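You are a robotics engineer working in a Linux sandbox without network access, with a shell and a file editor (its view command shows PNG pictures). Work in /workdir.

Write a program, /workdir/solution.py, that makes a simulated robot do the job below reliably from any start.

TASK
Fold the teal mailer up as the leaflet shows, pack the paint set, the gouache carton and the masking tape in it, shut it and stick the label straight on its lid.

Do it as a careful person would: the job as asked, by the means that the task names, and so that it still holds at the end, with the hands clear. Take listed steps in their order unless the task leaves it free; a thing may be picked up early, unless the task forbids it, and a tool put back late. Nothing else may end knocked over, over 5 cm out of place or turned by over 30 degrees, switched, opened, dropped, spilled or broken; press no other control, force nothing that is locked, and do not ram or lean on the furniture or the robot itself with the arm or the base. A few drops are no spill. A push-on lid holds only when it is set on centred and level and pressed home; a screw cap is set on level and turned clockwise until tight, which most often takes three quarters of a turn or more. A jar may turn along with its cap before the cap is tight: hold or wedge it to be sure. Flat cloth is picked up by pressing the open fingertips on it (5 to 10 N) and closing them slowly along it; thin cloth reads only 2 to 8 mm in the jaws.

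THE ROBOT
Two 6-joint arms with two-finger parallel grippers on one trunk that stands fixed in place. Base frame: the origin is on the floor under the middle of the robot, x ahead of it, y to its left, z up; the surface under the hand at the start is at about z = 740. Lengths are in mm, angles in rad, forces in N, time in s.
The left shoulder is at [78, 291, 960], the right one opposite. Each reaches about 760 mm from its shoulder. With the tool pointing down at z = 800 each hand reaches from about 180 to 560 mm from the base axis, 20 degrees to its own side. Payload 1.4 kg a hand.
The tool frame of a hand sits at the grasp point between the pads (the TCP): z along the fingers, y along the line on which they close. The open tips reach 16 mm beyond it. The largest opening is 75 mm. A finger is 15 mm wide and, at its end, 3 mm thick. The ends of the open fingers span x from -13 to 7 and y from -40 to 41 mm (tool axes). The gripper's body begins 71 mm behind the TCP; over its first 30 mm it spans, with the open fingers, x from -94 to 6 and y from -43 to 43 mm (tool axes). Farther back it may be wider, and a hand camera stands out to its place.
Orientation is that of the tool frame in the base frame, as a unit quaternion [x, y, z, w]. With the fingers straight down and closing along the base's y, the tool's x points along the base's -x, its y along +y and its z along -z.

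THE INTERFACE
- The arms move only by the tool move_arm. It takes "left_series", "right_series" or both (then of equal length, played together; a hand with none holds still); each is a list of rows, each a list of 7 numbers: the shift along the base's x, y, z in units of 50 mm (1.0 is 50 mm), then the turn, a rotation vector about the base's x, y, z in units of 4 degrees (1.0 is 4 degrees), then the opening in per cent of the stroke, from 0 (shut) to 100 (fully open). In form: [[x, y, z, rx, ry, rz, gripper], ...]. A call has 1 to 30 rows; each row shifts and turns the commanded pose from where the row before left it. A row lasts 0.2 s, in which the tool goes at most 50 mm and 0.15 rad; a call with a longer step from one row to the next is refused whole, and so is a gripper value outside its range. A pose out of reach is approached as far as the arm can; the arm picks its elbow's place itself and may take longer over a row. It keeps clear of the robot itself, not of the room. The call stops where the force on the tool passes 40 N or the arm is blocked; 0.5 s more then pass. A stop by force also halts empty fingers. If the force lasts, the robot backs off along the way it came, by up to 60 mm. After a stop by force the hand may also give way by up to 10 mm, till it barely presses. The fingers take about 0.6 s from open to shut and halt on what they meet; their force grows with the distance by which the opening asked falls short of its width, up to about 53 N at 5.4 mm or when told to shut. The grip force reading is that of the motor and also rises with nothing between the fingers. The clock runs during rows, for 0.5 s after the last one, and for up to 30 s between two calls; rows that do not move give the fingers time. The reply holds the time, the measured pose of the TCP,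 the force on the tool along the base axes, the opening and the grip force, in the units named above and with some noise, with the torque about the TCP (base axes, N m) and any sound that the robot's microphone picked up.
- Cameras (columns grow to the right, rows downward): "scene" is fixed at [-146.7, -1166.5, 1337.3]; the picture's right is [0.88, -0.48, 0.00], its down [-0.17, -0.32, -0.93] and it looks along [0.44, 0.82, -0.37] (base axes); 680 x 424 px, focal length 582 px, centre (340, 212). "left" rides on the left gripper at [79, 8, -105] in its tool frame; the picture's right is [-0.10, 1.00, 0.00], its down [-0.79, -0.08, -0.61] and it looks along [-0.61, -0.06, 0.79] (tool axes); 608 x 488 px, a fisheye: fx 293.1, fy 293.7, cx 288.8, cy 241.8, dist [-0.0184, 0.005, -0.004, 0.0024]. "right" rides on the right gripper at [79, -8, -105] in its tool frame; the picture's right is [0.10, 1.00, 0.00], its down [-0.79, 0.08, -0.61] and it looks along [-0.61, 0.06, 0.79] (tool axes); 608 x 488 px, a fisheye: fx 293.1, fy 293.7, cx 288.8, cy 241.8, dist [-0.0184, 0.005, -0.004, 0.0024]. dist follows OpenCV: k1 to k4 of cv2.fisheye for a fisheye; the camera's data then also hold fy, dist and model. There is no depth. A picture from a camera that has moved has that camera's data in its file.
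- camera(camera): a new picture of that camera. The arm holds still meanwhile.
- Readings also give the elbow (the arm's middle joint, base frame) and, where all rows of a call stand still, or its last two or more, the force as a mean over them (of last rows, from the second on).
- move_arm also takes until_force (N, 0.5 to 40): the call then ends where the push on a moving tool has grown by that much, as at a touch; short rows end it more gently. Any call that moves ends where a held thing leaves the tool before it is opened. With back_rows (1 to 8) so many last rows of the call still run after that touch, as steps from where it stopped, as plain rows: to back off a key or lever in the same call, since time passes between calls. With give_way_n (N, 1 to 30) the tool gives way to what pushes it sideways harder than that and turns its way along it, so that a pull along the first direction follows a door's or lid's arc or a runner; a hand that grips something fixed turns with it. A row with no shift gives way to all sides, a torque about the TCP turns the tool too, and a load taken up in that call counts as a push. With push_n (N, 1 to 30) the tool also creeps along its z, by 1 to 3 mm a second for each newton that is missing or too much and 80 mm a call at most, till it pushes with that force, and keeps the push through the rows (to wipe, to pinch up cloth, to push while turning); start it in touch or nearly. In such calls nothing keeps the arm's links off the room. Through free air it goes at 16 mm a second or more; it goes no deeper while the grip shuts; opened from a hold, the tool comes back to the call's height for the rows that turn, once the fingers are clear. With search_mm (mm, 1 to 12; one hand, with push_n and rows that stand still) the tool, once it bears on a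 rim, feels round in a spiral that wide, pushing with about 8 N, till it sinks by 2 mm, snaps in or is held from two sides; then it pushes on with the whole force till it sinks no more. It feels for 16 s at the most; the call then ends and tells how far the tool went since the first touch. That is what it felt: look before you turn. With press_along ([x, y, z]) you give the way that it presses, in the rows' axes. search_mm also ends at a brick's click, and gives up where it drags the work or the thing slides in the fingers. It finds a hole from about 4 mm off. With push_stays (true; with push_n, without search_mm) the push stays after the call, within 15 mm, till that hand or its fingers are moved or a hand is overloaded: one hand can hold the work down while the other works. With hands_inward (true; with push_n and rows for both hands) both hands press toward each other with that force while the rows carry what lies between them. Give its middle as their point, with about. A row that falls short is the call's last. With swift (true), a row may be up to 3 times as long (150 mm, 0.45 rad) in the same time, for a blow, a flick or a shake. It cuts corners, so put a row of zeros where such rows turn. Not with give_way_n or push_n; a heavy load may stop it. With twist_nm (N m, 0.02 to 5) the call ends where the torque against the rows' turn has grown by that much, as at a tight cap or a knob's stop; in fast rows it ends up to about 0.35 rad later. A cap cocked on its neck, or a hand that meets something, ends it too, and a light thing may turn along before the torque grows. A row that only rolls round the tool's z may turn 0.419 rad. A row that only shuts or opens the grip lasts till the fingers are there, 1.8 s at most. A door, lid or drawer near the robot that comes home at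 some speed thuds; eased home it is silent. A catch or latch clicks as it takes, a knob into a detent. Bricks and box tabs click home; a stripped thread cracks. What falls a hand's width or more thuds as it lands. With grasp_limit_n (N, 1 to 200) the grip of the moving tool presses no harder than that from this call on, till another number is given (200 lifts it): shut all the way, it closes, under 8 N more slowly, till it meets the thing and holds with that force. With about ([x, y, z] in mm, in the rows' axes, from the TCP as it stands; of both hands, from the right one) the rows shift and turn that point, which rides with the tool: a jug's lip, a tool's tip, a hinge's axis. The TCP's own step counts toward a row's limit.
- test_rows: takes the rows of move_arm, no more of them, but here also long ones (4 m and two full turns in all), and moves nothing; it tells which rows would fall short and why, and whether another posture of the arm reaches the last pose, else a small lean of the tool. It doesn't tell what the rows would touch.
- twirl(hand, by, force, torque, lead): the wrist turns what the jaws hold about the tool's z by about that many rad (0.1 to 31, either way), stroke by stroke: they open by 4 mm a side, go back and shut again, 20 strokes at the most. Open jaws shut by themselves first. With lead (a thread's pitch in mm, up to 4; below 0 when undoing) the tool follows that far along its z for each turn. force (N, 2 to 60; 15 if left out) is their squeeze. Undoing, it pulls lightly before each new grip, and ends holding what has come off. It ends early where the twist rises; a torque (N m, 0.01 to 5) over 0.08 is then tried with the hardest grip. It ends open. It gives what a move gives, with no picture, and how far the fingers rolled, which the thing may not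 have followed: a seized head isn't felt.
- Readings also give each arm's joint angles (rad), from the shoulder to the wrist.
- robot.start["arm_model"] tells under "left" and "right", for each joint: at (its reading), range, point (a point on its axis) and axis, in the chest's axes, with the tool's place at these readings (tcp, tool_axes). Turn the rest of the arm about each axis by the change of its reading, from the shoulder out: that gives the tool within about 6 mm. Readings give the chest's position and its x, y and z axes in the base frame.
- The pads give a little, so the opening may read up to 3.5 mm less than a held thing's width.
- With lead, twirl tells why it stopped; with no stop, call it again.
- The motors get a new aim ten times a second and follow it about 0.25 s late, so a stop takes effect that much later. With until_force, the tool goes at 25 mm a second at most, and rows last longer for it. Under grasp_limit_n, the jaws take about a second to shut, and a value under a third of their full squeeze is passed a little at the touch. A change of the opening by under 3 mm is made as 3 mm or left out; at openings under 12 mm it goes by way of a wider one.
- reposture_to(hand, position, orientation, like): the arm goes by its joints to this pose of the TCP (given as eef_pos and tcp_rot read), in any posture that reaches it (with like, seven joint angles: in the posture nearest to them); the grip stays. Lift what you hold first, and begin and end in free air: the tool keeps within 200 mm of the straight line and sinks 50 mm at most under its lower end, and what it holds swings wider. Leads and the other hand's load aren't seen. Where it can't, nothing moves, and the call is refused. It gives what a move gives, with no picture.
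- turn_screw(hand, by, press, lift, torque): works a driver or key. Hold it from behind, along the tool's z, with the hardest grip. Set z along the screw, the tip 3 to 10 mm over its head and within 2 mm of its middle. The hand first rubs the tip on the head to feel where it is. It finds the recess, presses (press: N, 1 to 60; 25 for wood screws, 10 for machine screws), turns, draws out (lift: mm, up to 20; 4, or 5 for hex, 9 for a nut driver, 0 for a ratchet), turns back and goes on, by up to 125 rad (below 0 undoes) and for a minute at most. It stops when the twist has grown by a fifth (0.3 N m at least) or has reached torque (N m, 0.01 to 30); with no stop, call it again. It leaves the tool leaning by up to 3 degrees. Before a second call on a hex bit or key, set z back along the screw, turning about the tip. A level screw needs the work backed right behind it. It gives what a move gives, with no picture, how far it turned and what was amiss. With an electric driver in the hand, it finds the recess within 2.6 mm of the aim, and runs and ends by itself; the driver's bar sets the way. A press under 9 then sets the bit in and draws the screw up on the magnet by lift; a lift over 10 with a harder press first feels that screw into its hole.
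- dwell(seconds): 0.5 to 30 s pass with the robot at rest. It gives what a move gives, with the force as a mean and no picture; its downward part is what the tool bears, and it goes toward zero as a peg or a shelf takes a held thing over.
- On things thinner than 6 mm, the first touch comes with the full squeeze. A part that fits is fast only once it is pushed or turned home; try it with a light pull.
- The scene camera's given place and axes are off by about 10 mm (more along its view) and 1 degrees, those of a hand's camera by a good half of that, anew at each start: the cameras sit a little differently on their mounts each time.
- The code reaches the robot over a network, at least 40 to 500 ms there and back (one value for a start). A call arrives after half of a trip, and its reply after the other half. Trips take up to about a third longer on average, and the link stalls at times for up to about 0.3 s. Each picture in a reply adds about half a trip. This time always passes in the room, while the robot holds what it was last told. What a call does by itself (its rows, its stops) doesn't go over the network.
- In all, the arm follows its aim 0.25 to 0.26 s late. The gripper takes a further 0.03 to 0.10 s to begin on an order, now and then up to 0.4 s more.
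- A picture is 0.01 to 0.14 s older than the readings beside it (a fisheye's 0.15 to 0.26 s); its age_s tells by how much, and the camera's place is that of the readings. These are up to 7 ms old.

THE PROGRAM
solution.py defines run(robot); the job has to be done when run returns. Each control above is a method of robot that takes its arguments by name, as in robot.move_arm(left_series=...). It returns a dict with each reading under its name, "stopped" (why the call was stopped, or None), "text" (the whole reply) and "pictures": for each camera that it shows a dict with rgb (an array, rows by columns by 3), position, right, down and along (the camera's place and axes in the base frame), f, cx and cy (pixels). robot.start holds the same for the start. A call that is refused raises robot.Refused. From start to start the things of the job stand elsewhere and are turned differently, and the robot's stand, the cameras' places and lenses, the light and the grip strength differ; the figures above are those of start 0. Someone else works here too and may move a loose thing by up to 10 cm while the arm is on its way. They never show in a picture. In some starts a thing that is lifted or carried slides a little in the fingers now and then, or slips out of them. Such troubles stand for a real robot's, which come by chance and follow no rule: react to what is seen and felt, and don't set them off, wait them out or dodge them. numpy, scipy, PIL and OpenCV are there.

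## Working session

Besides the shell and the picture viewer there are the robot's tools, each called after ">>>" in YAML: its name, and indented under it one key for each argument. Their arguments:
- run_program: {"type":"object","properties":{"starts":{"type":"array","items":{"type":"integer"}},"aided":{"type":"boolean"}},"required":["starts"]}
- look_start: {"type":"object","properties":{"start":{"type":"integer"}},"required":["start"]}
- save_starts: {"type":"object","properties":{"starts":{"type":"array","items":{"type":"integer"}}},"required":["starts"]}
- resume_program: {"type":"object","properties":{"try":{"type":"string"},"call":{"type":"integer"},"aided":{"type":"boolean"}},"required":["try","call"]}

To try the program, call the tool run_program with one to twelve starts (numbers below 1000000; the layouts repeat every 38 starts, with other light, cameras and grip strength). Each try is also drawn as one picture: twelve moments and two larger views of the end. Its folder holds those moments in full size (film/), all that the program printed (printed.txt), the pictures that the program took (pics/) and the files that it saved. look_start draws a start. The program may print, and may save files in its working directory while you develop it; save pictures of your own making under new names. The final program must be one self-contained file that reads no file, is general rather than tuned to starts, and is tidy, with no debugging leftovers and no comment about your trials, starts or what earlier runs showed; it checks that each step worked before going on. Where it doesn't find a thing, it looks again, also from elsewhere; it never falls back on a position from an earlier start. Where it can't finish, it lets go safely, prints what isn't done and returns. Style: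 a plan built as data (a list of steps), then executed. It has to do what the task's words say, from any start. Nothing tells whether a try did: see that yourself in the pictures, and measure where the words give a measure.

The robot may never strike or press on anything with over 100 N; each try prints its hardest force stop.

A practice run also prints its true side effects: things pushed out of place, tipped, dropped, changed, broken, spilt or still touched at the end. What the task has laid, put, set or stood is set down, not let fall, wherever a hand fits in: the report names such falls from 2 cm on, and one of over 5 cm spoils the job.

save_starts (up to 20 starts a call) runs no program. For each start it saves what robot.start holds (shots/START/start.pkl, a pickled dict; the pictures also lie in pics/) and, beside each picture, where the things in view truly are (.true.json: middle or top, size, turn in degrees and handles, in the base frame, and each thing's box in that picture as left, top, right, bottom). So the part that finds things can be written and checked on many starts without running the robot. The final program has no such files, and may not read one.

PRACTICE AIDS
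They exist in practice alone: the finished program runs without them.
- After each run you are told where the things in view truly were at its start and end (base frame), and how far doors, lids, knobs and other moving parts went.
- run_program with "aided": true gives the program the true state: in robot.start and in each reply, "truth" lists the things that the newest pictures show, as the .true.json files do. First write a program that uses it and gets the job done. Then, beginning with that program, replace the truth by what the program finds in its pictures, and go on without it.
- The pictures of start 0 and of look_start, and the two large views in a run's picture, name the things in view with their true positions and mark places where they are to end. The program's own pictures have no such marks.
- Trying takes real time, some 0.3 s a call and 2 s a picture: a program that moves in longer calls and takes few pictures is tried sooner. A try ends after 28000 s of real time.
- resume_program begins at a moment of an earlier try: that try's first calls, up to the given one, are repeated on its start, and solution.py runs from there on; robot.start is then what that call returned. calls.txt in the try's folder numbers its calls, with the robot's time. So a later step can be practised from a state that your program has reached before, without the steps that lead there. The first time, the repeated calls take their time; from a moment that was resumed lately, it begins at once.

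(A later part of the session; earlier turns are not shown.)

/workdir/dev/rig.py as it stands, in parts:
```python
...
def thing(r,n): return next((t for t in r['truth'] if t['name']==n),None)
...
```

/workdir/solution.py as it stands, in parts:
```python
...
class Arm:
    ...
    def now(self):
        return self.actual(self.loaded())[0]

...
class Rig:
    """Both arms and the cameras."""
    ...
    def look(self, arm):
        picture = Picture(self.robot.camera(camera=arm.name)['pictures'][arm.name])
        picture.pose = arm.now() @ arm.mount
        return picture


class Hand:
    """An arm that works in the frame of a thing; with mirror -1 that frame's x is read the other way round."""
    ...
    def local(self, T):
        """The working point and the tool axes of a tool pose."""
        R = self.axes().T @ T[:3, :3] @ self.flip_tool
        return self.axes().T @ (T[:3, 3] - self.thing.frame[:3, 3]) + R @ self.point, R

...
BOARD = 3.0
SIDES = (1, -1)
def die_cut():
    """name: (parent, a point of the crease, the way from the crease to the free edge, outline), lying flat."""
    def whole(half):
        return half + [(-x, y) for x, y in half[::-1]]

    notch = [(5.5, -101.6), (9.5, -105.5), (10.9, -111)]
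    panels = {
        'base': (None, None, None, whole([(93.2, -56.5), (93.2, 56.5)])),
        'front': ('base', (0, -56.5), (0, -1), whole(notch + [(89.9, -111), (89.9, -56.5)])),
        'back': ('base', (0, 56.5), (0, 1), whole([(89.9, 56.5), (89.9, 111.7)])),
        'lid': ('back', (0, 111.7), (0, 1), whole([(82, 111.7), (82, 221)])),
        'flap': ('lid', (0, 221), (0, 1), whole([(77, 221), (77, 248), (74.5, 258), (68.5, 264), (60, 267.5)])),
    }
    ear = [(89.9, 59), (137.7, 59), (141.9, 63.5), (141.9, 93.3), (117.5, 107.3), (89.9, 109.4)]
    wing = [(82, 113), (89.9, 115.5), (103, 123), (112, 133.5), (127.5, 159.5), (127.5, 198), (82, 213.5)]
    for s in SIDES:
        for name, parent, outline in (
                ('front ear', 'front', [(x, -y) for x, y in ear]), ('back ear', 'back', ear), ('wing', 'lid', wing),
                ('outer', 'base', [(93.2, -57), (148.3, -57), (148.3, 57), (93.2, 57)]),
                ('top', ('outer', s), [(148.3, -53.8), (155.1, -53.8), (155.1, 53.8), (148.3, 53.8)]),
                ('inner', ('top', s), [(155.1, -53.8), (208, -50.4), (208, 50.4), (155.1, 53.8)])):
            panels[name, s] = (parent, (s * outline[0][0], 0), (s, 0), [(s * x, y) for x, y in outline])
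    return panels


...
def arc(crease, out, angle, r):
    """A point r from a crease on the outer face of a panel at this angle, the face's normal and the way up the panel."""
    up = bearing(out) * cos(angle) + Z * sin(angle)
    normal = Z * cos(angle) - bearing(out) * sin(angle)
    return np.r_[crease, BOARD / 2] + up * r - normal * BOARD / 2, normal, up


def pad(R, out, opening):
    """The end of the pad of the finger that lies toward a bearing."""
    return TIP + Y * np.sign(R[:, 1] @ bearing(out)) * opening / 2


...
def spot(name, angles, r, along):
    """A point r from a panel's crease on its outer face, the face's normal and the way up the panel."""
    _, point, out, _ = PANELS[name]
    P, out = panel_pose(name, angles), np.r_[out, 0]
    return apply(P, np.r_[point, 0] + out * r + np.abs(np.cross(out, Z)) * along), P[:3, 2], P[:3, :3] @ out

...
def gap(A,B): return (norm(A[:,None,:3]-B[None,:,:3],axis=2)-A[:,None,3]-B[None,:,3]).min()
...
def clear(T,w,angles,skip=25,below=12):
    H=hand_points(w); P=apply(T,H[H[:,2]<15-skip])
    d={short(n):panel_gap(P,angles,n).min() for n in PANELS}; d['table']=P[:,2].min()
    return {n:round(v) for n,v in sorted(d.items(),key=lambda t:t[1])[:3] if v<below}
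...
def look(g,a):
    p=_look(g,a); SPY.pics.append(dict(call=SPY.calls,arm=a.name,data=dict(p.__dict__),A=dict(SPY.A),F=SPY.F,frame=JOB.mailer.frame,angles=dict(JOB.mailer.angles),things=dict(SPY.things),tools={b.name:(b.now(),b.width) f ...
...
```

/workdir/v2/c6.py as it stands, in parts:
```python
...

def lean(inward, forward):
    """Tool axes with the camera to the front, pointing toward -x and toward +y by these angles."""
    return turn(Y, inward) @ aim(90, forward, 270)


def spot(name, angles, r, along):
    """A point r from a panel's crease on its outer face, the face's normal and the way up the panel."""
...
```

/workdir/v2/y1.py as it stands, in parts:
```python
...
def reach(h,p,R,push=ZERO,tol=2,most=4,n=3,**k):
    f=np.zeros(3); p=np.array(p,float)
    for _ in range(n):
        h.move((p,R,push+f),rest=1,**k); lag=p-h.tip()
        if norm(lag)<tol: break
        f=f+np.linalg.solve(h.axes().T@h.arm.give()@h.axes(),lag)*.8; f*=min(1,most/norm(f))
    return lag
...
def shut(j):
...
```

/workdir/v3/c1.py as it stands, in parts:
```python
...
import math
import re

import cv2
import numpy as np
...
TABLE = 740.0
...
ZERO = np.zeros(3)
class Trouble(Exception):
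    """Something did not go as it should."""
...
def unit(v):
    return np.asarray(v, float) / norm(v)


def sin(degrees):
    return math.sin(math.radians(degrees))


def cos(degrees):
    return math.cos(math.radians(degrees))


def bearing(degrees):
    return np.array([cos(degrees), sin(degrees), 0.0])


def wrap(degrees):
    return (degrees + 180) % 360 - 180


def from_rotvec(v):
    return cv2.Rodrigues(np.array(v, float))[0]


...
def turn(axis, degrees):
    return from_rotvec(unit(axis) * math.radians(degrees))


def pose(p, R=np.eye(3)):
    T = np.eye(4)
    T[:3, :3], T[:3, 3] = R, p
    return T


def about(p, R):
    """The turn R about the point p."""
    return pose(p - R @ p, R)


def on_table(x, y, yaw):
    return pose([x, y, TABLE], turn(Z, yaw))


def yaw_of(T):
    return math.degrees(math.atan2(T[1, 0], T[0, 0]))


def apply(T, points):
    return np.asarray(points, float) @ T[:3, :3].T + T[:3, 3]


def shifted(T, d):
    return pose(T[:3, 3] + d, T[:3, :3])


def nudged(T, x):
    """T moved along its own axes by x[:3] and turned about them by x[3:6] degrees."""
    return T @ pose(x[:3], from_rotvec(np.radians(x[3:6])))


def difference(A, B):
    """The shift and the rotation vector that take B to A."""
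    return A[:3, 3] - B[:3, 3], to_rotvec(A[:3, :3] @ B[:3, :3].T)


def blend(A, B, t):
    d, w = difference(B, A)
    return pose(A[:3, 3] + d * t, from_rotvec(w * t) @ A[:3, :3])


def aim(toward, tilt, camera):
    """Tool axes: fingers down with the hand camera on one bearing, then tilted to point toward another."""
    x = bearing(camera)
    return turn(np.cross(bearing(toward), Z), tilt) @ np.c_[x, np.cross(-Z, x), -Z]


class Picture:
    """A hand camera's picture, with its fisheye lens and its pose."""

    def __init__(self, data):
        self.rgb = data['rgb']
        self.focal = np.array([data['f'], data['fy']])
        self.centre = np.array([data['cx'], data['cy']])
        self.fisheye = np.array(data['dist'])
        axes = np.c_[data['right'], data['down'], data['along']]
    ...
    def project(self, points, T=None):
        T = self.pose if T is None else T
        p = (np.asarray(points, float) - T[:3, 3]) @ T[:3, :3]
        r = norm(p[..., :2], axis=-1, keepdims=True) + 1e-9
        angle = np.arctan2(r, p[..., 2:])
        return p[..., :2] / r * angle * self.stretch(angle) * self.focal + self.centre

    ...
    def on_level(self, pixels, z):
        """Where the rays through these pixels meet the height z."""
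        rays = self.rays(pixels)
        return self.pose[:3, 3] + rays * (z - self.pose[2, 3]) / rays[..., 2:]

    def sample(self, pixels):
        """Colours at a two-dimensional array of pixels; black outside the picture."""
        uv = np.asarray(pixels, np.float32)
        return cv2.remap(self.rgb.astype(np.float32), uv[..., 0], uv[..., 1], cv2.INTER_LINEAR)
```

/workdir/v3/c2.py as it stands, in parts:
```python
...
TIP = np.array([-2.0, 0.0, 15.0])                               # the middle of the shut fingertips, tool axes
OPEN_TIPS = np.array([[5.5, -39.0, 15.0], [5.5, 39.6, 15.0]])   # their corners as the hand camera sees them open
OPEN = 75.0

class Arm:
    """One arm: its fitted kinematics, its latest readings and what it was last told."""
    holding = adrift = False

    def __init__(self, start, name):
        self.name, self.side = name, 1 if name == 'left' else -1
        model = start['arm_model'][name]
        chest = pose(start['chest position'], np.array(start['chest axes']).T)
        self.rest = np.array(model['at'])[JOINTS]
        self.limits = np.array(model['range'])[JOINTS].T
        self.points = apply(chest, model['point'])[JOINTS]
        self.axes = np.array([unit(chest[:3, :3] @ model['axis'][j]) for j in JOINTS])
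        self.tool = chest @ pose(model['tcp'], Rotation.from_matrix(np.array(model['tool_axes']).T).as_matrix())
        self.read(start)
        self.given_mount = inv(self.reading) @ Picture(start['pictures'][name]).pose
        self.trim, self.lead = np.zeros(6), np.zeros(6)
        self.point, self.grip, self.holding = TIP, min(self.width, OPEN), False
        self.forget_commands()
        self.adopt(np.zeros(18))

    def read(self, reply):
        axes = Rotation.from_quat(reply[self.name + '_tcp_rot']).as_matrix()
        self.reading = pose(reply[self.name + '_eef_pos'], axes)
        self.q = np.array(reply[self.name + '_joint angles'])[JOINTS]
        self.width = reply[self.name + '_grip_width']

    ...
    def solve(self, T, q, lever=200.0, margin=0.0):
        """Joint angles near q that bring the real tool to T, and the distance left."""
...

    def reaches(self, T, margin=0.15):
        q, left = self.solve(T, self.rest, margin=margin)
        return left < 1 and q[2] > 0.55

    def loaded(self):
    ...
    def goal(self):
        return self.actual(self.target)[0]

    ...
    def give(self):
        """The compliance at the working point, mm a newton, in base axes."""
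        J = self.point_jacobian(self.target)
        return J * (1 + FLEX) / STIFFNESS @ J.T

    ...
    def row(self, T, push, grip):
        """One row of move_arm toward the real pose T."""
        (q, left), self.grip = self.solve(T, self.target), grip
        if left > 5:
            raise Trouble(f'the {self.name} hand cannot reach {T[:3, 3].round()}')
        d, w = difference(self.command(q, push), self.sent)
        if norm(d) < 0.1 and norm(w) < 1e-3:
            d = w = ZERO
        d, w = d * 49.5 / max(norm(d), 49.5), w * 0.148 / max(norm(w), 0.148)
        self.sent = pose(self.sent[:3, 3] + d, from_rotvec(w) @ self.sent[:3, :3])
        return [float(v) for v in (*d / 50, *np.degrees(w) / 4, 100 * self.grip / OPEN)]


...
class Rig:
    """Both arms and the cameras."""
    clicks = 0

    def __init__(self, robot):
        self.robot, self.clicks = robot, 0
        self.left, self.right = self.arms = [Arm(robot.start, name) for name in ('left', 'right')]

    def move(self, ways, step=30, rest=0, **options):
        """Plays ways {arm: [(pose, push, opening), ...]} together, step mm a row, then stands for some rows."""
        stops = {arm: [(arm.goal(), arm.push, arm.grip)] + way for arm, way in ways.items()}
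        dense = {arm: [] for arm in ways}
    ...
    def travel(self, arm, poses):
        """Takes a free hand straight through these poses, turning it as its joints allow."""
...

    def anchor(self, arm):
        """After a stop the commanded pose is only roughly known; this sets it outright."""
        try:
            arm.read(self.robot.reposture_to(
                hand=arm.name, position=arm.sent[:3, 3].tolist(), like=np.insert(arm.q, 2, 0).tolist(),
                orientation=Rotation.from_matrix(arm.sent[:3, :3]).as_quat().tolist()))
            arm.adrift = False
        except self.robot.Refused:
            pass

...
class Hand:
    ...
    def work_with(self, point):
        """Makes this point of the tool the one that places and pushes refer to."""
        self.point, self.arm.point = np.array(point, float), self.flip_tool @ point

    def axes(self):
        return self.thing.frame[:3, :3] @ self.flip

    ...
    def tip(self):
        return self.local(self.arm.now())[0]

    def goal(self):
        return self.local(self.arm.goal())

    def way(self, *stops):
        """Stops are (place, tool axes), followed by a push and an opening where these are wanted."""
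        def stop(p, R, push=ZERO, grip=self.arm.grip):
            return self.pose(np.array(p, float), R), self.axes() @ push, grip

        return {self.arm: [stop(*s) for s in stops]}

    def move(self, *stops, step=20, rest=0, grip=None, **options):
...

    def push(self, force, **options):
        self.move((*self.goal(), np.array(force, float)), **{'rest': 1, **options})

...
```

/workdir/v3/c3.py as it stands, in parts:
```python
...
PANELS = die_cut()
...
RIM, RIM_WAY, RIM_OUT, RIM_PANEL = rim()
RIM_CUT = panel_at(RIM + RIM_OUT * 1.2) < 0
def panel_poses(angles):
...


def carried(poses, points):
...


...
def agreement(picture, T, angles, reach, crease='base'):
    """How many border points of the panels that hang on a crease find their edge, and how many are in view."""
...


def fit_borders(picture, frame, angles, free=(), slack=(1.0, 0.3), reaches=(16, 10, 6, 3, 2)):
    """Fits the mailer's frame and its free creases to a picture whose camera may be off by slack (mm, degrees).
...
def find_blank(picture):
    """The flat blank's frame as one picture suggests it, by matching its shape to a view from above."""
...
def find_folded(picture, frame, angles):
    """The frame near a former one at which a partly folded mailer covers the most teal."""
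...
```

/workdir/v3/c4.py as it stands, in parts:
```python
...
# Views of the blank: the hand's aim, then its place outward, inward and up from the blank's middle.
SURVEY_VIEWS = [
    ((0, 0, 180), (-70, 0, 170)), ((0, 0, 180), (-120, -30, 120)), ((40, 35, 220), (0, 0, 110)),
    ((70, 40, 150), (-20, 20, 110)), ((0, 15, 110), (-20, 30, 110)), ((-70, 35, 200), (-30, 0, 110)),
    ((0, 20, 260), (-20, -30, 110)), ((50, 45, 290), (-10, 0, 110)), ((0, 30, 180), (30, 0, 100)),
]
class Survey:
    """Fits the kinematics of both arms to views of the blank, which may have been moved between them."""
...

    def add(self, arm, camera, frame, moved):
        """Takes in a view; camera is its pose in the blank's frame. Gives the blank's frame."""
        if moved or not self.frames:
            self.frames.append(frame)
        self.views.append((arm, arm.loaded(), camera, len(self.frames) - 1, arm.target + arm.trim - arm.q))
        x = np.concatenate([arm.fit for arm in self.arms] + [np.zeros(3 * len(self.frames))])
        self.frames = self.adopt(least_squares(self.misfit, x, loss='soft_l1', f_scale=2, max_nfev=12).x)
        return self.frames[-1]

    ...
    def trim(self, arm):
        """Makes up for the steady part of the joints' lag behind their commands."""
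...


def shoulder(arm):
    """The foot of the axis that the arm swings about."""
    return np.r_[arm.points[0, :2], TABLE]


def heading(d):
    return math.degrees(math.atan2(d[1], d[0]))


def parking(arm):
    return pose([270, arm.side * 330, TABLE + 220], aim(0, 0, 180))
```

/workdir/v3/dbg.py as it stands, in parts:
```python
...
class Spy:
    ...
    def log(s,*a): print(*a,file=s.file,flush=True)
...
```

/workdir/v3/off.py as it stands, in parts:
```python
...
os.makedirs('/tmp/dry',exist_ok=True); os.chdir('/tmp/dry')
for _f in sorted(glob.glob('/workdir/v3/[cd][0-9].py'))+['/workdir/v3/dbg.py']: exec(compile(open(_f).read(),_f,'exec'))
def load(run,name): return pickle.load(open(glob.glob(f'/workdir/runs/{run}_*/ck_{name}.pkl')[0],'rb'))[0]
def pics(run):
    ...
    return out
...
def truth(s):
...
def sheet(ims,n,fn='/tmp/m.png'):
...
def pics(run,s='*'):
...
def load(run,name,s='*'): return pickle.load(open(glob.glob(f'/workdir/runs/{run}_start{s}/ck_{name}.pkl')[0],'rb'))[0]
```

```bash
cd /workdir/v3; python3 - <<'E'
s=open('c2.py').read()
s=s.replace("""OPEN_TIPS = np.array([[5.5, -39.0, 15.0], [5.5, 39.6, 15.0]])   # their corners as the hand camera sees them open
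""","")
s=s.replace('''    """One arm: its fitted kinematics, its latest readings and what it was last told."""
    holding = adrift = False
''','''    """One arm: its fitted kinematics, its latest readings and what it was last told."""
''').replace("self.point, self.grip, self.holding = TIP, min(self.width, OPEN), False","self.point, self.grip, self.holding, self.adrift = TIP, min(self.width, OPEN), False, False")
s=s.replace('''    """Both arms and the cameras."""
    clicks = 0
''','''    """Both arms and their cameras."""
''')
s=s.replace('''    def reaches(self, T, margin=0.15):
        q, left = self.solve(T, self.rest, margin=margin)
        return left < 1 and q[2] > 0.55
''','''    def leeway(self, *poses):
        """How far the joints stay from their limits at these poses; below zero if one is out of reach."""
        found = [self.solve(T, self.rest) for T in poses]
        return min(-left / 100 if left > 1 else min(*(q - self.limits[0]), *(self.limits[1] - q), q[2] - 0.4) for q, left in found)
''')
a=s.index('    def push(self, force')
s=s[:a]+'''    def push(self, force, rest=1, **options):
        self.move((*self.goal(), np.array(force, float)), rest=rest, **options)

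    def wait(self, seconds):
        self.push(self.axes().T @ self.arm.push, rest=round(seconds * 5))

    def go(self, p, R, over=0, back=30, grip=None):
        """Rises to a height, crosses over, and comes in along the fingers."""
        if grip is not None:
            self.arm.grip = grip
        self.rig.cross(self.arm, self.pose(p - R[:, 2] * back, R), over)
        if back:
            self.move((p, R), step=12, rest=1)

    def withdraw(self, distance):
        """Eases off and backs out along the fingers."""
        p, R = self.goal()
        self.move((p, R), (p - R[:, 2] * distance, R), step=15)

    def press(self, p, R, force, over=100):
        """Sets the shut fingertips on a point from above and presses on it."""
        p = np.array(p, float)
        self.work_with(TIP)
        self.go(p + Z * 11, R, over, grip=0)
        self.move((p, R, -Z), (p, R, np.array(force, float)), step=10, rest=1)

    def pinch(self, p, R, opening, widths, over=0, back=45):
        """Shuts the jaws on a wall of the mailer, whose thickness has to lie between two widths."""
        p = np.array(p, float)
        self.work_with(TIP)
        self.go(p, R, over, back, opening)
        self.move((p, R), grip=0, rest=5, grasp_limit_n=200)
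        if not widths[0] <= self.arm.width <= widths[1]:
            raise Trouble(f'the {self.arm.name} jaws shut to {self.arm.width:.1f} mm')

    def let_go(self, opening, distance):
        self.move(self.goal(), step=8)
        self.move(self.goal(), grip=opening, rest=3)
        self.withdraw(distance)

    def shove(self, end):
        """Slides the thing in the jaws over the table."""
        (p, R), start, way = self.goal(), self.thing.frame, []
        for t in np.linspace(0, 1, 5):
            self.thing.frame = blend(start, end, t)
            way += self.way((p, R, -Z))[self.arm]
        self.rig.move({self.arm: way}, step=12, rest=2)

    def stroke(self, stops, force, most, strut=0):
        """Pushes a panel through stops (place, normal, way up the panel, tool axes), as hard as it takes.

        With a strut force the pad bears on the panel's cut edge instead; gives whether it stayed there.
        """
        forces = np.array([force, 0.0])
        for k, (p, *ways, R) in enumerate(stops + stops[-1:] * 4):
            self.move((p, R, (forces - [0, strut]) @ ways), step=8 if norm(p - self.goal()[0]) < 18 else 12)
            lag, ways = np.array(ways) @ (p - self.tip()), np.array(ways) @ self.axes().T
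            if strut and lag[1] > max(2 * strut, 14):
                return False
            if k >= len(stops) - 1 and (lag[0] < 1.5 or forces[0] == most):
                break
            forces += np.clip(0.8 * np.linalg.solve(ways @ self.arm.give() @ ways.T, lag), -2, 3)
            forces[0] = np.clip(forces[0], 0, most)
            forces[1] = np.clip(forces[1], -0.4 * forces[0], 0.4 * forces[0]) * (not strut)
        return True


def together(steps):
    """Takes hands through steps {hand: (place, tool axes, normal)}; each pushes till it no longer trails along its normal."""
    forces = {hand: ZERO for step in steps for hand in step}
    for step in steps:
        for _ in range(4):
            ways = {hand.arm: hand.way((p, R, forces[hand]))[hand.arm] for hand, (p, R, _) in step.items()}
            next(iter(step)).rig.move(ways, step=5, rest=1)
            lags = {hand: p - hand.tip() for hand, (p, _, _) in step.items()}
            for hand, lag in lags.items():
                more = 0.7 * np.linalg.solve(hand.axes().T @ hand.arm.give() @ hand.axes(), lag)
                forces[hand] = capped(forces[hand] + capped(more, 2), 8)
            if all(lags[hand] @ normal < 2 for hand, (_, _, normal) in step.items()):
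                break
'''
s=s.replace('''    def anchor(self, arm):''','''    def cross(self, arm, end, over=0):
        """Takes a free hand up to a height over the table, across, and down to a pose."""
        z = max(arm.goal()[2, 3], end[2, 3], TABLE + over)
        self.travel(arm, [shifted(T, Z * (z - T[2, 3])) for T in (arm.goal(), end)] + [end])

    def anchor(self, arm):''')
s=s.replace("d, w = d * 49.5 / max(norm(d), 49.5), w * 0.148 / max(norm(w), 0.148)","d, w = capped(d, 49.5), capped(w, 0.148)")
open('c2.py','w').write(s)
s=open('c1.py').read()
s=s.replace('''def sin(degrees):''','''def capped(v, most):
    return v * most / max(norm(v), most)


def sin(degrees):''')
s=s.replace('''def from_rotvec(v):''','''def heading(d):
    return math.degrees(math.atan2(d[1], d[0]))


def from_rotvec(v):''').replace("return math.degrees(math.atan2(T[1, 0], T[0, 0]))","return heading(T[:3, 0])")
s=s.replace('''def blend(A, B, t):''','''def agree(A, B, mm, degrees):
    d, w = difference(A, B)
    return norm(d) < mm and norm(w) < math.radians(degrees)


def blend(A, B, t):''')
s=s.replace('''class Picture:''','''def lean(inward, forward):
    """Tool axes with the camera toward -y, pointing toward -x and toward +y by these angles."""
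    return turn(Y, inward) @ aim(90, forward, 270)


class Picture:''')
open('c1.py','w').write(s)
s=open('c4.py').read()
s=s[:s.index('def shoulder')].rstrip()+'\n'
open('c4.py','w').write(s)
E
cat >> c3.py <<'E'


class Mailer:
    """Where the mailer is taken to lie, and how far each of its creases is taken to be bent."""

    def __init__(self):
        self.frame, self.angles = None, dict.fromkeys(PANELS, 0.0)

    def points(self):
        return apply(self.frame, carried(panel_poses(self.angles)[RIM_PANEL], RIM))

    def fit(self, picture, frame, free):
        """Its frame and angles by one picture, starting from a frame; also the share of its borders that agree."""
        frame, angles, T = fit_borders(picture, frame, self.angles, free)
        for crease in free:
            found, shown = agreement(picture, T, angles, 2, crease)
            if found < 0.7 * shown + 2:
                def score(angle):
                    found, shown = agreement(picture, T, {**angles, crease: angle}, 5, crease)
                    return found - 0.4 * shown - abs(angle - self.angles[crease]) / 40

                frame, angles, T = fit_borders(picture, frame, {**angles, crease: max(range(-48, 125, 6), key=score)},
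                                               free, reaches=(6, 3, 2))
        found, shown = agreement(picture, T, angles, 2)
        return found / max(shown, 50), frame, angles

    def locate(self, picture, free):
        """Updates the frame and the free creases; gives whether the picture showed the mailer clearly."""
        best = self.fit(picture, self.frame, free)
        if best[0] < 0.7:
            rough = find_blank(picture) if self.angles['back'] < 20 else find_folded(picture, self.frame, self.angles)
            best = max(best, self.fit(picture, rough, free), key=lambda b: b[0])
        if best[0] > 0.5:
            _, self.frame, self.angles = best
        return best[0] > 0.5
E
rm c5.py
cat > d1.py <<'E'


# ---------------------------------------------------------------- the other things

def block(length, width, height, corner=0.0):
    """Points round the top and the foot of a block with rounded corners."""
    ring = [np.sign(bearing(a)) * [length / 2 - corner, width / 2 - corner, 0] + corner * bearing(a)
            for a in np.arange(7.5, 360, 15)]
    return np.r_[ring, ring + Z * height]


class Thing:
    """A small rigid thing: its shape, its colour and where it is taken to be."""

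    def __init__(self, name, size, corner, colour, squeeze=0):
        self.name, self.size, self.colour, self.squeeze = name, np.array(size, float), colour, squeeze
        self.points, self.round, self.frame = block(*size, corner), corner == size[0] / 2, None

    def alike(self, frame):
        """The frames in which the thing looks as it does in this one."""
        return [frame @ pose(ZERO, turn(Z, yaw)) for yaw in range(0, 360, 30 if self.round else 180)]


class Place:
    """A frame for a hand to work in."""

    def __init__(self, frame):
        self.frame = frame


def tints(picture):
    """Brightness and two colour ratios of each pixel, all taken against the table top's."""
    rgb = cv2.GaussianBlur(picture.rgb, (0, 0), 0.6).astype(np.float32) + 6
    r, g, b = np.moveaxis(rgb, -1, 0)
    layers = np.log(np.stack([g, r / g, g / b]))
    wood = (r > 1.15 * b) & (r > g) & (g > b)
    wood &= g >= np.percentile(g[wood], 60) if wood.any() else False
    return layers - (np.median(layers[:, wood], 1) if wood.any() else np.array([5.3, 0.15, 0.28]))[:, None, None]


COLOURS = {
    'red': lambda light, warm, yellow: (warm > 0.2) & (yellow < 0.4 * warm - 0.1) & (light > -2.6),
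    'blue': lambda light, warm, yellow: (yellow < -0.45) & (yellow < warm - 0.1) & (warm < -0.12) & (light > -2.2),
    'yellow': lambda light, warm, yellow: (yellow > 0.33) & (warm < 0.2) & (light > -1.2),
    'white': lambda light, warm, yellow: (light > -0.35) & (yellow < -0.13) & (warm < -0.04) & (warm > -0.3),
    'table': lambda light, warm, yellow: (light > -0.6) & (np.abs(yellow) < 0.09) & (np.abs(warm) < 0.06),
}
COMPASS = np.array([bearing(a)[:2] for a in range(0, 360, 10)]).T


def patches(picture, colour):
    """The convex outlines of a picture's patches of one colour."""
    mask = np.uint8(COLOURS[colour](*tints(picture)))
    if colour == 'white':
        mask = cv2.morphologyEx(mask, cv2.MORPH_OPEN, np.ones((3, 3)))
    _, groups = cv2.connectedComponents(cv2.dilate(mask, np.ones((5, 5))))
    found = [np.argwhere((groups == k) & (mask > 0))[:, ::-1] for k in np.nonzero(np.bincount(groups[mask > 0]) > 40)[0]]
    return [cv2.convexHull(np.int32(pixels))[:, 0].astype(float) for pixels in found]


def fit_outline(picture, hull, points, frame, spread=(1e3, 1e3, 0, 0, 0, 1e3)):
    """Moves a frame, within a spread along and about its axes, till the points fill a hull; also gives the misfit in mm."""
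    seen = (hull @ COMPASS).max(0)
    scale = norm(frame[:3, 3] - picture.pose[:3, 3]) / picture.focal[0]

    def misfit(x):
        shown = (picture.project(apply(nudged(frame, x[:6] * np.sign(spread)), points)) @ COMPASS).max(0)
        return np.r_[shown - seen + x[6], x / np.r_[np.maximum(spread, 1e-2), 0.7]]

    x = least_squares(misfit, np.zeros(7), loss='soft_l1', max_nfev=15).x
    fit = least_squares(misfit, x, loss='cauchy', max_nfev=10)
    return nudged(frame, fit.x[:6] * np.sign(spread)), np.abs(fit.fun[:len(seen)] - fit.x[6] / 2).mean() * scale


def find_thing(picture, thing, level, within):
    """The frame of a thing that lies at a height, at a place which passes a test; None if it is not to be seen."""
    best = (2.5, None)
    for hull in patches(picture, thing.colour):
        top = picture.on_level(hull, TABLE + level + thing.size[2] * 0.7)
        (x, y), sides, yaw = cv2.minAreaRect(np.float32(top[:, :2]))
        if 0.7 < max(sides) / thing.size[0] < 2 and within(x, y):
            for angle in [0] if thing.round else (yaw, yaw + 90):
                frame, misfit = fit_outline(picture, hull, thing.points, shifted(on_table(x, y, angle), Z * level))
                best = min(best, (misfit, frame), key=lambda b: b[0])
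    return best[1]
E
cat > /tmp/t1.py <<'E'
exec(open('/workdir/v3/off.py').read())
TH=[Thing('paint set',(72,54,21),3,'red'),Thing('gouache carton',(92,28,22),0,'blue'),Thing('masking tape',(50,50,19),25,'yellow'),Thing('label',(80,66,0),0,'white')]
ims=[]
for s in (33,10,4,0,25,27,35,16):
    P=pics('126',s); j=load('126','seen',s); T=truth(s); o=[]
    for th in TH:
        t=T[th.name]; F=j.gauge@on_table(*t['centre'][:2],t['yaw']); o.append('|')
        for d in (P[-6:-3] if th.name!='label' else P[-3:]):
            f=find_thing(d['p'],th,75*(th.name=='label'),lambda x,y:100<x<750 and (y>-200 if th.name!='label' else -620<y<-100))
            if f is None: o.append('-')
            else: D=inv(F)@f; o.append('%.0f,%.0f,%.0f'%(D[0,3],D[1,3],0 if th.round else (yaw_of(D)+90)%180-90))
    print(s,*o)
    for k in (-4,-1):
        p=P[k]['p']; L=tints(p); im=p.rgb//2
        for c,col in (('red',(255,0,0)),('blue',(0,0,255)),('yellow',(255,255,0)),('white',(255,255,255))): im[COLOURS[c](*L)]=col
        ims.append(im[:340,60:540])
sheet(ims,4)
E
cat > e0.py <<'E'
class Job: pass
E
sed -i 's/\[cd\]\[0-9\]/[cde][0-9]/' off.py; python3 /tmp/t1.py
```

```text
33 | - - 2,2,1 | - 0,1,1 -2,2,1 | - - -0,-0,0 | -1,3,1 1,1,1 0,-0,1
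10 | - - -1,-1,1 | - 1,-0,-0 -2,-1,-1 | -2,2,0 -0,-0,0 -1,0,0 | - -1,6,0 -3,5,0
4 | - - 1,1,0 | 1,-1,1 -1,-3,-0 - | - - 2,-1,0 | -0,2,1 1,3,-1 -0,4,-0
0 | 3,-4,0 -0,-4,-0 1,-5,0 | 3,-6,2 -1,-5,-0 - | 4,-2,0 3,-2,0 4,-2,0 | - 0,-0,-0 -
25 | - - -0,1,2 | - -1,-2,2 -3,-2,-1 | 2,2,0 -1,3,0 - | - - -
27 | - - - | 5,-1,1 - - | - -2,5,0 -2,4,0 | - - -
35 | -6,9,-1 -3,8,0 - | -7,-10,-0 -6,-8,-1 -8,-8,-2 | -6,5,0 -5,4,0 -4,4,0 | - -4,-1,0 -
16 | 4,1,-1 2,-0,0 4,-2,0 | 1,5,-0 0,2,-1 - | -1,0,0 1,-0,0 -1,-0,0 | - -1,3,-1 -0,5,-1
```

View /tmp/m.png

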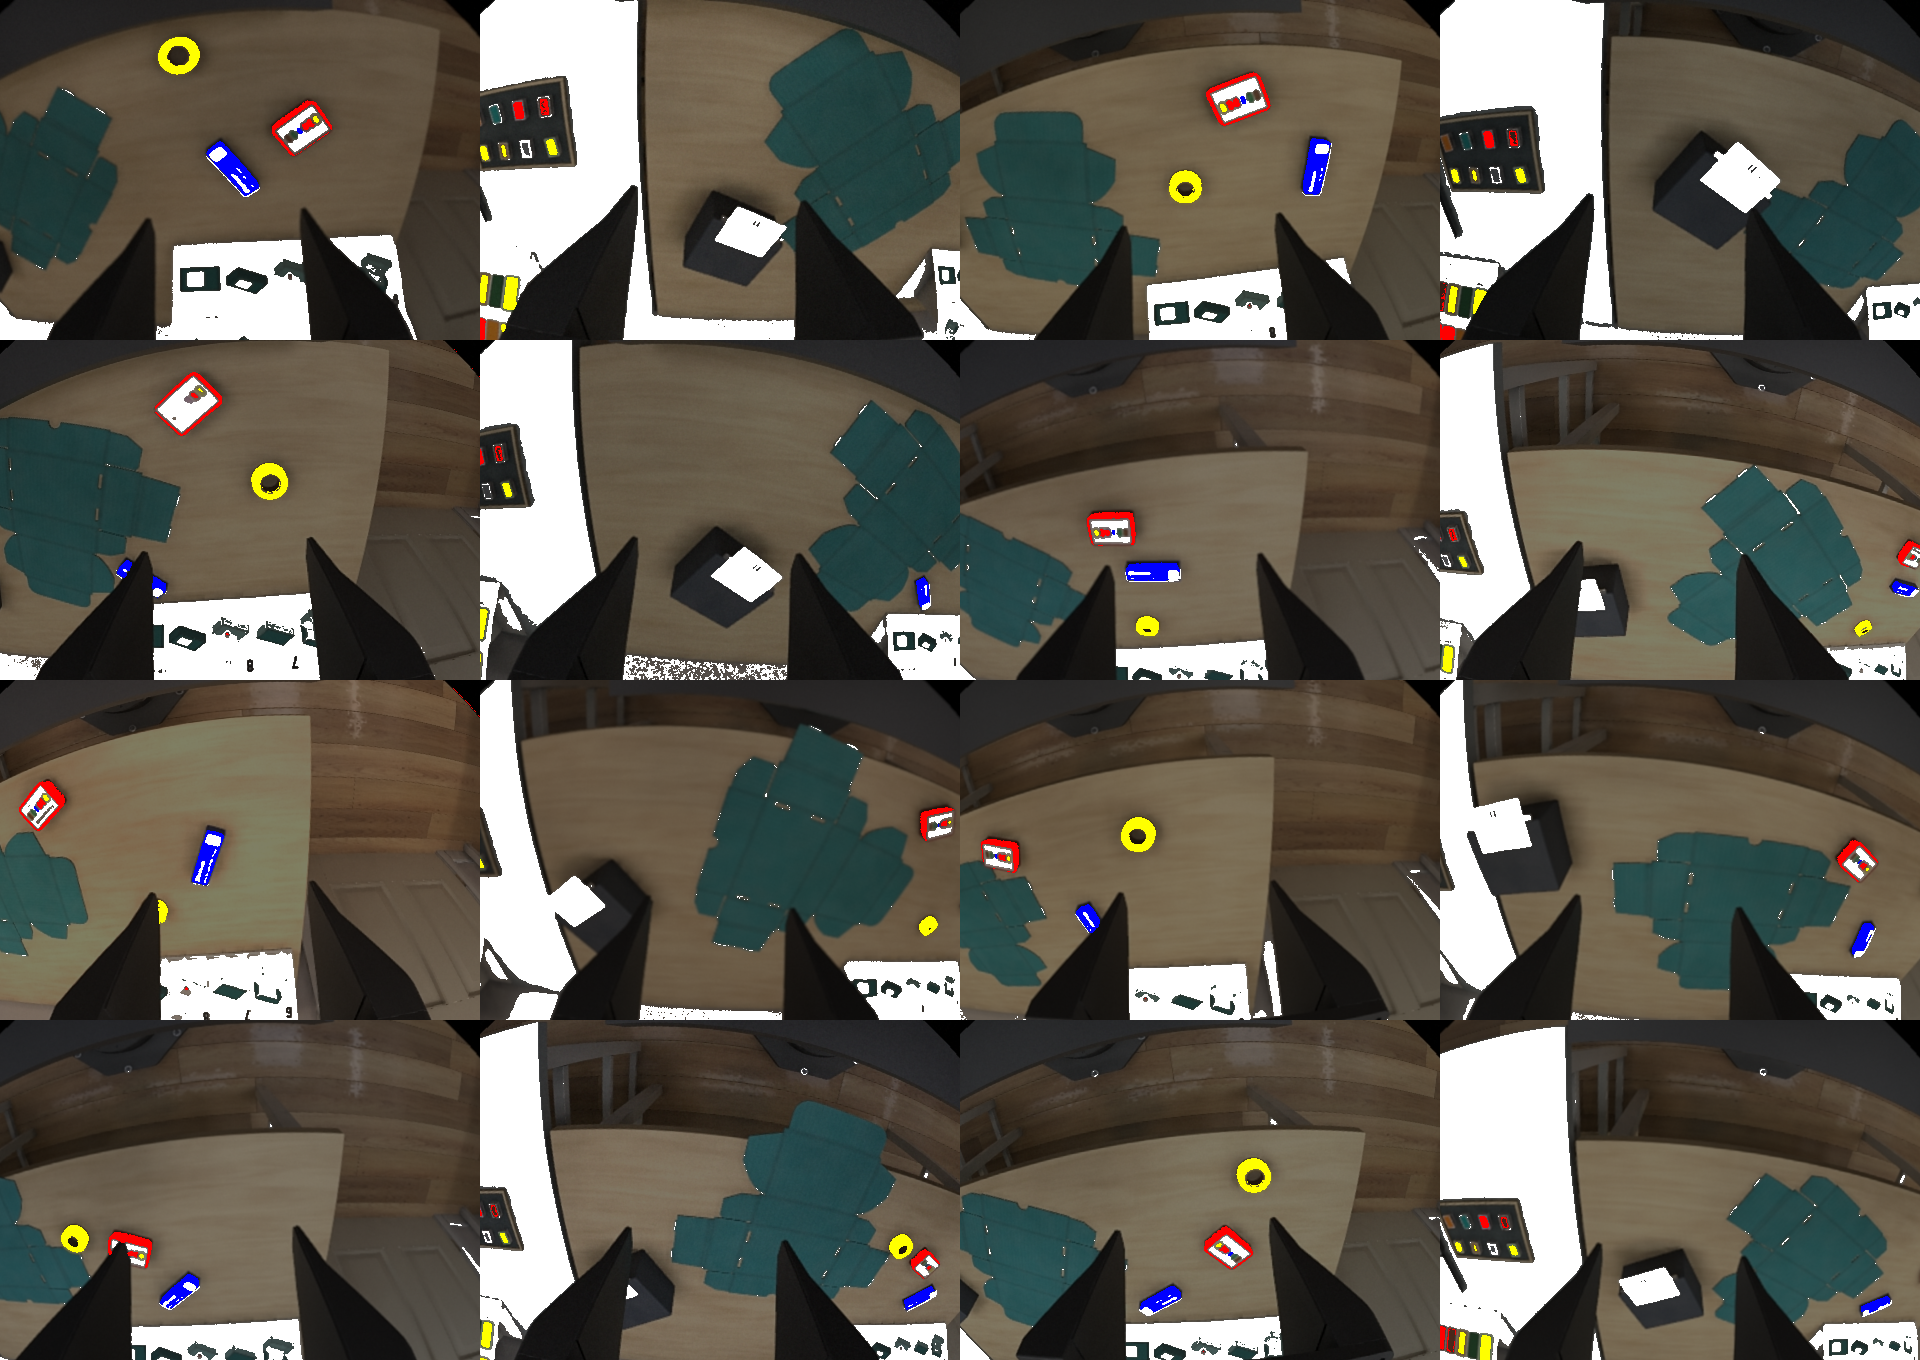

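```bash
cd /workdir/v3; rm e0.py
cat > d2.py <<'E'


# ---------------------------------------------------------------- room on the table

CELL = 10
FLOOR_PLAN = np.stack([*np.mgrid[100:860:CELL, -700:800:CELL], np.full((76, 150), TABLE)], -1)
FEEDER = block(120, 142, 0) + [0, 38, 0]        # with the label that stands out from it, in the label's frame
LABEL_HEIGHT = 75.0


def cells_of(points):
    return (points - FLOOR_PLAN[0, 0])[..., :2] / CELL


def covered_by(*shapes):
    """The cells of the floor plan that lie in the convex hull of one of these sets of points."""
    cells = np.zeros(FLOOR_PLAN.shape[:2], np.uint8)
    for points in shapes:
        cv2.fillConvexPoly(cells, cv2.convexHull(np.int32(cells_of(points)[:, ::-1] + 0.5)), 1)
    return cells > 0


class Clearance:
    """Tells how far points lie from some cells of the floor plan; below zero inside them."""

    def __init__(self, taken):
        self.field = CELL * (ndimage.distance_transform_edt(~taken) - ndimage.distance_transform_edt(taken) + taken - 0.5)

    def __call__(self, points):
        return ndimage.map_coordinates(self.field, np.moveaxis(cells_of(points), -1, 0), order=1, mode='nearest')


class Room:
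    """The table top: where its near edge runs, and how far a point is from what has to stay as it stands."""

    def __init__(self, pictures, loose, feeder):
        wood = np.zeros(FLOOR_PLAN.shape[:2], bool)
        for picture in pictures:
            mask, uv = np.float32(COLOURS['table'](*tints(picture))), np.float32(picture.project(FLOOR_PLAN))
            wood |= cv2.remap(cv2.blur(mask, (3, 3)), uv[..., 0], uv[..., 1], cv2.INTER_LINEAR) > 0.7
        top = np.uint8(ndimage.binary_opening(wood, np.ones((3, 3))) | covered_by(*loose))
        groups, _ = ndimage.label(cv2.morphologyEx(top, cv2.MORPH_CLOSE, np.ones((5, 5))))
        top = groups == np.bincount(groups[groups > 0]).argmax()
        self.edge = FLOOR_PLAN[0, 0, 0] + CELL * np.median((top & wood).argmax(0)[(top & wood).any(0)])
        self.clear = Clearance(~top & (FLOOR_PLAN[..., 0] > self.edge + 35) | covered_by(feeder))

    def station(self, yaw, wish, xs, ys, envelope):
        """The frame, near a wished place, in which the points of an envelope are clear."""
        places = np.array([(x, y, TABLE) for x in range(*xs, 5) for y in range(*ys, 5)])
        crowding = np.maximum(12 - self.clear(places[:, None] + envelope @ turn(Z, yaw).T), 0)
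        cost = norm(places[:, :2] - wish, axis=1) + 5 * crowding.max(1) + crowding.sum(1) / 2
        return on_table(*places[cost.argmin(), :2], yaw)


def area(x0, x1, y0, y1):
    return np.array([(x, y, 0) for x in np.linspace(x0, x1, (x1 - x0) // 25 + 2) for y in np.linspace(y0, y1, (y1 - y0) // 25 + 2)])


# The mailer's stations: its yaw, the wished place, the reach of the arms in x and y, and the room it and the hands need.
SIDEWAYS = (0, (390, -20), (370, 430), (-70, 45), np.r_[RIM[::4], area(-100, 70, -200, -110)])
FACING = (-90, (400, 30), (370, 430), (-20, 150), np.r_[area(-200, 305, -90, 90), area(-127, 127, 0, 165)])
CLOSING = (-82, (390, 0), (375, 405), (-20, 40), area(-130, 160, -110, 150))

# Nooks in the blank's outline in which a fingertip can stand: the place, and the way out.
NOOKS = {'notch': ((0, -107, 0), (0, -1, 0))}
for s in SIDES:
    NOOKS['front', s] = ((s * 146, -59, 0), (s * 0.8, -0.6, 0))
    NOOKS['back', s] = ((s * 146, 59, 0), (s * 0.8, 0.6, 0))
    NOOKS['flap', s] = ((s * 84, 221, 0), (s * 0.8, 0.6, 0))
PAIRS = np.array([[NOOKS[name] for name in pair[::order]] for s in SIDES for order in SIDES for pair in (
    (('front', s), ('back', -s)), (('flap', s), ('front', -s)), (('flap', s), 'notch'))], float)


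def shoulder(arm):
    """The foot of the axis that the arm swings about."""
    return np.r_[arm.points[0, :2], TABLE]


def standing(arm, p):
    """The tool pose with the shut fingertips standing at p, leaning only as far as the reach demands."""
    d = p - shoulder(arm)
    tilt = np.clip((norm(d[:2]) - 400) / 4.5, 0, 42)
    R = aim(heading(d), tilt, heading(-d) - 30 * arm.side)
    return pose(p + Z * 7 * sin(tilt) - R @ TIP, R)


def route(arms, room, goods, start, end):
    """The next stretch of the blank's way to a frame: a pair of nooks (left hand, right hand) and frames to pass."""
    steps = np.array([15, 20, 20])
    grid = np.stack(np.mgrid[0:24, -6:10, -13:11], -1) * steps + [yaw_of(end), *end[:2, 3]]
    frames = np.array([on_table(x, y, yaw) for yaw, x, y in grid.reshape(-1, 3)])

    def places(points):
        return np.einsum('fij,...j->...fi', frames[:, :3, :3], points) + frames[:, :3, 3]

    def short(value, least):
        return np.maximum(least - value, 0)

    outline = places(RIM[RIM_CUT][::3])
    lack = short(np.minimum(room.clear(outline), goods(outline)).min(0), 25) + short(places(Y * 46)[:, 0], room.edge + 70)
    tips = places(PAIRS[:, :, 0] + 8 * PAIRS[:, :, 1])
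    lack = lack + short(tips[:, 0, :, 1] - tips[:, 1, :, 1], 180) / 2
    for arm, tip in zip(arms, np.moveaxis(tips, 1, 0)):
        r = norm(tip - shoulder(arm), axis=-1)
        bulk = tip + (tip - shoulder(arm)) @ turn(Z, 30 * arm.side) * (np.interp(r, [400, 560], [55, 10]) / r)[..., None]
        lack += short(r, 240) + short(520, r) + short(tip[..., 0], max(290, room.edge + 15))
        lack += short(room.clear(bulk), 60) + short(goods(tip), 35)
    cost = (1 + (lack / 6) ** 2).reshape(len(PAIRS), *grid.shape[:3])

    lengths = norm(np.stack(np.mgrid[0:1, -1:2, -1:2, -1:2], -1) * [0, 1.5, 1, 1], axis=-1)
    value = np.where((grid == grid[0, 6, 13]).all(-1), cost, 1e9)
    for _ in range(45):
        value = np.minimum(value, cost + ndimage.grey_erosion(value, structure=-lengths, mode=['nearest', 'wrap', 'nearest', 'nearest'][1]))
        value = np.minimum(value, cost + value.min(0) + 15)
        value[:, :, [0, -1]] = value[..., [0, -1]] = 1e9

    offsets = (grid - [yaw_of(start), *start[:2, 3]])
    offsets[..., 0] = wrap(offsets[..., 0])
    node = np.array(np.unravel_index(norm(offsets[:, 1:-1, 1:-1] / steps, axis=-1).argmin(), grid[:, 1:-1, 1:-1].shape[:3])) + [0, 1, 1]
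    pair, way = value[(slice(None), *node)].argmin(), []
    for _ in range(60):
        near = (node + np.argwhere(lengths[0] >= 0) - 1) % grid.shape[:3]
        onward = value[(pair, *near.T)] + np.where(lengths > 0, lengths, 1e9).ravel()
        if onward.min() > value[(pair, *node)] - cost[(pair, *node)] + 1e-3:
            break
        node = near[onward.argmin()]
        way.append(frames[np.ravel_multi_index(node, grid.shape[:3])])
    return PAIRS[pair], way[::-2][::-1] or [end]
E
sed -i "s/mode=\['nearest', 'wrap', 'nearest', 'nearest'\]\[1\]/mode='wrap'/" d2.py
cat > e1.py <<'E'


# ---------------------------------------------------------------- the job

class Job:
    """All that is known about the robot and the things."""

    def __init__(self, robot):
        self.rig, self.mailer = Rig(robot), Mailer()
        self.goods = {thing.name: thing for thing in (
            Thing('gouache carton', (92, 28, 22), 0, 'blue', 8), Thing('paint set', (72, 54, 21), 3, 'red', 22),
            Thing('masking tape', (50, 50, 19), 25, 'yellow', 8))}
        self.label = Thing('label', (80, 66, 0), 0, 'white')
        self.calibrated, self.room, self.stations, self.work_area = False, None, {}, None

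    def hands(self, side):
        """The hand on this side of the mailer and the other one, in a frame that has that side at +x."""
        near, far = self.rig.arms[::-side]
        return Hand(self.rig, near, self.mailer, side), Hand(self.rig, far, self.mailer, side)

    def retire(self, arm, end, over=150):
        if not agree(arm.goal(), end, 25, 5):
            self.rig.travel(arm, [shifted(arm.goal(), Z * max(0, TABLE + over - arm.goal()[2, 3])), end])

    def park(self, arm):
        self.retire(arm, pose([270, arm.side * 330, TABLE + 220], aim(0, 0, 180)))

    def stand_by(self, arm, offset=ZERO):
        """Takes a hand to its side of the mailer, from where its camera looks at it."""
        x, y = np.clip(self.mailer.frame[:2, 3], [320, -110], [430, 110])
        arm.grip = 0
        self.retire(arm, pose([x - 30, y + arm.side * 190, TABLE + 215] + offset, aim(-65 * arm.side, 22, 180)))

    def sight(self, arm, *free):
        """Finds the mailer and the angles of some creases with one hand's camera; gives the picture."""
        for offset in ZERO, np.array([-30, 0, 70]), np.array([20, arm.side * 80, 50]):
            self.stand_by(arm, offset)
            picture = self.rig.look(arm)
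            if self.mailer.locate(picture, free):
                return picture
        raise Trouble('the mailer is not to be made out')

    def let_go(self):
        """Brings both hands to safety, whatever they were doing; goods in the jaws are first set down."""
        for arm in sorted(self.rig.arms, key=lambda arm: arm.push[2] < -5):
            hand = Hand(self.rig, arm, Place(on_table(0, 0, 0)))
            try:
                if arm.holding and arm.width > 15:
                    p, R = hand.goal()
                    hand.move((p * [1, 1, 0] + Z * 8, R), step=5, until_force=8)
            except Trouble:
                pass
            arm.holding = False
            try:
                hand.let_go(min(arm.width + 25, OPEN), 55 * (hand.tip()[2] < 210))
                self.park(arm)
            except Trouble as trouble:
                print(f'the {arm.name} hand is not free: {trouble}')


# ---------------------------------------------------------------- getting ready

def calibrate(job):
    """Fits the kinematics of both arms to views of the blank from many postures."""
    rig, mailer, survey = job.rig, job.mailer, Survey(job.rig)

    def view(arm):
        picture = rig.look(arm)
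        frame, _, camera = fit_borders(picture, find_blank(picture), {}, (), (15, 3), (30, 20, 12, 6, 3, 2))
        found, shown = agreement(picture, camera, {}, 2)
        if found > max(70, 0.7 * shown):
            slack = 15 if survey.count(arm) >= 3 else 70
            moved = mailer.frame is None or norm(apply(frame, RIM) - apply(mailer.frame, RIM), axis=1).max() > slack
            mailer.frame = survey.add(arm, camera, frame, moved)

    for arm, other in (rig.arms, rig.arms[::-1]):
        job.park(other)
        for (toward, tilt, camera), (out, inward, up) in SURVEY_VIEWS:
            middle = on_table(400, 0, 0)[:3, 3] if mailer.frame is None else apply(mailer.frame, Y * 40)
            middle[:2] = np.clip(middle[:2], [340, -130], [440, 130])
            way = heading(middle - shoulder(arm))
            T = pose(middle + bearing(way) * out + bearing(way - 90 * arm.side) * inward + Z * up,
                     aim(way - arm.side * toward, tilt, way - arm.side * camera))
            for _ in range(10):
                if arm.leeway(T) < 0.15:
                    T = shifted(T, -15 * bearing(way))
            rig.travel(arm, [T])
            view(arm)
        if survey.count(arm) < 6:
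            raise Trouble(f'the {arm.name} camera does not show the blank')
        survey.trim(arm)
    job.calibrated = True


def lookouts(arm):
    """Poses from which a hand's camera overlooks its half of the table."""
    for x, y, z in (290, 120, 290), (280, 340, 290), (290, 550, 290), (400, 450, 270), (410, 230, 270), (410, 60, 270):
        yield pose([x, y * arm.side, TABLE + z], aim(0, 3, 180))


def spy(job, thing, picture):
    """Looks for one of the goods or for the label on its feeder in a picture."""
    if thing is not job.label:
        frame = find_thing(picture, thing, 0, lambda x, y: 120 < x < 760 and -300 < y < 680)
    else:
        frame = find_thing(picture, thing, LABEL_HEIGHT, lambda x, y: 150 < x < 700 and -660 < y < -100)
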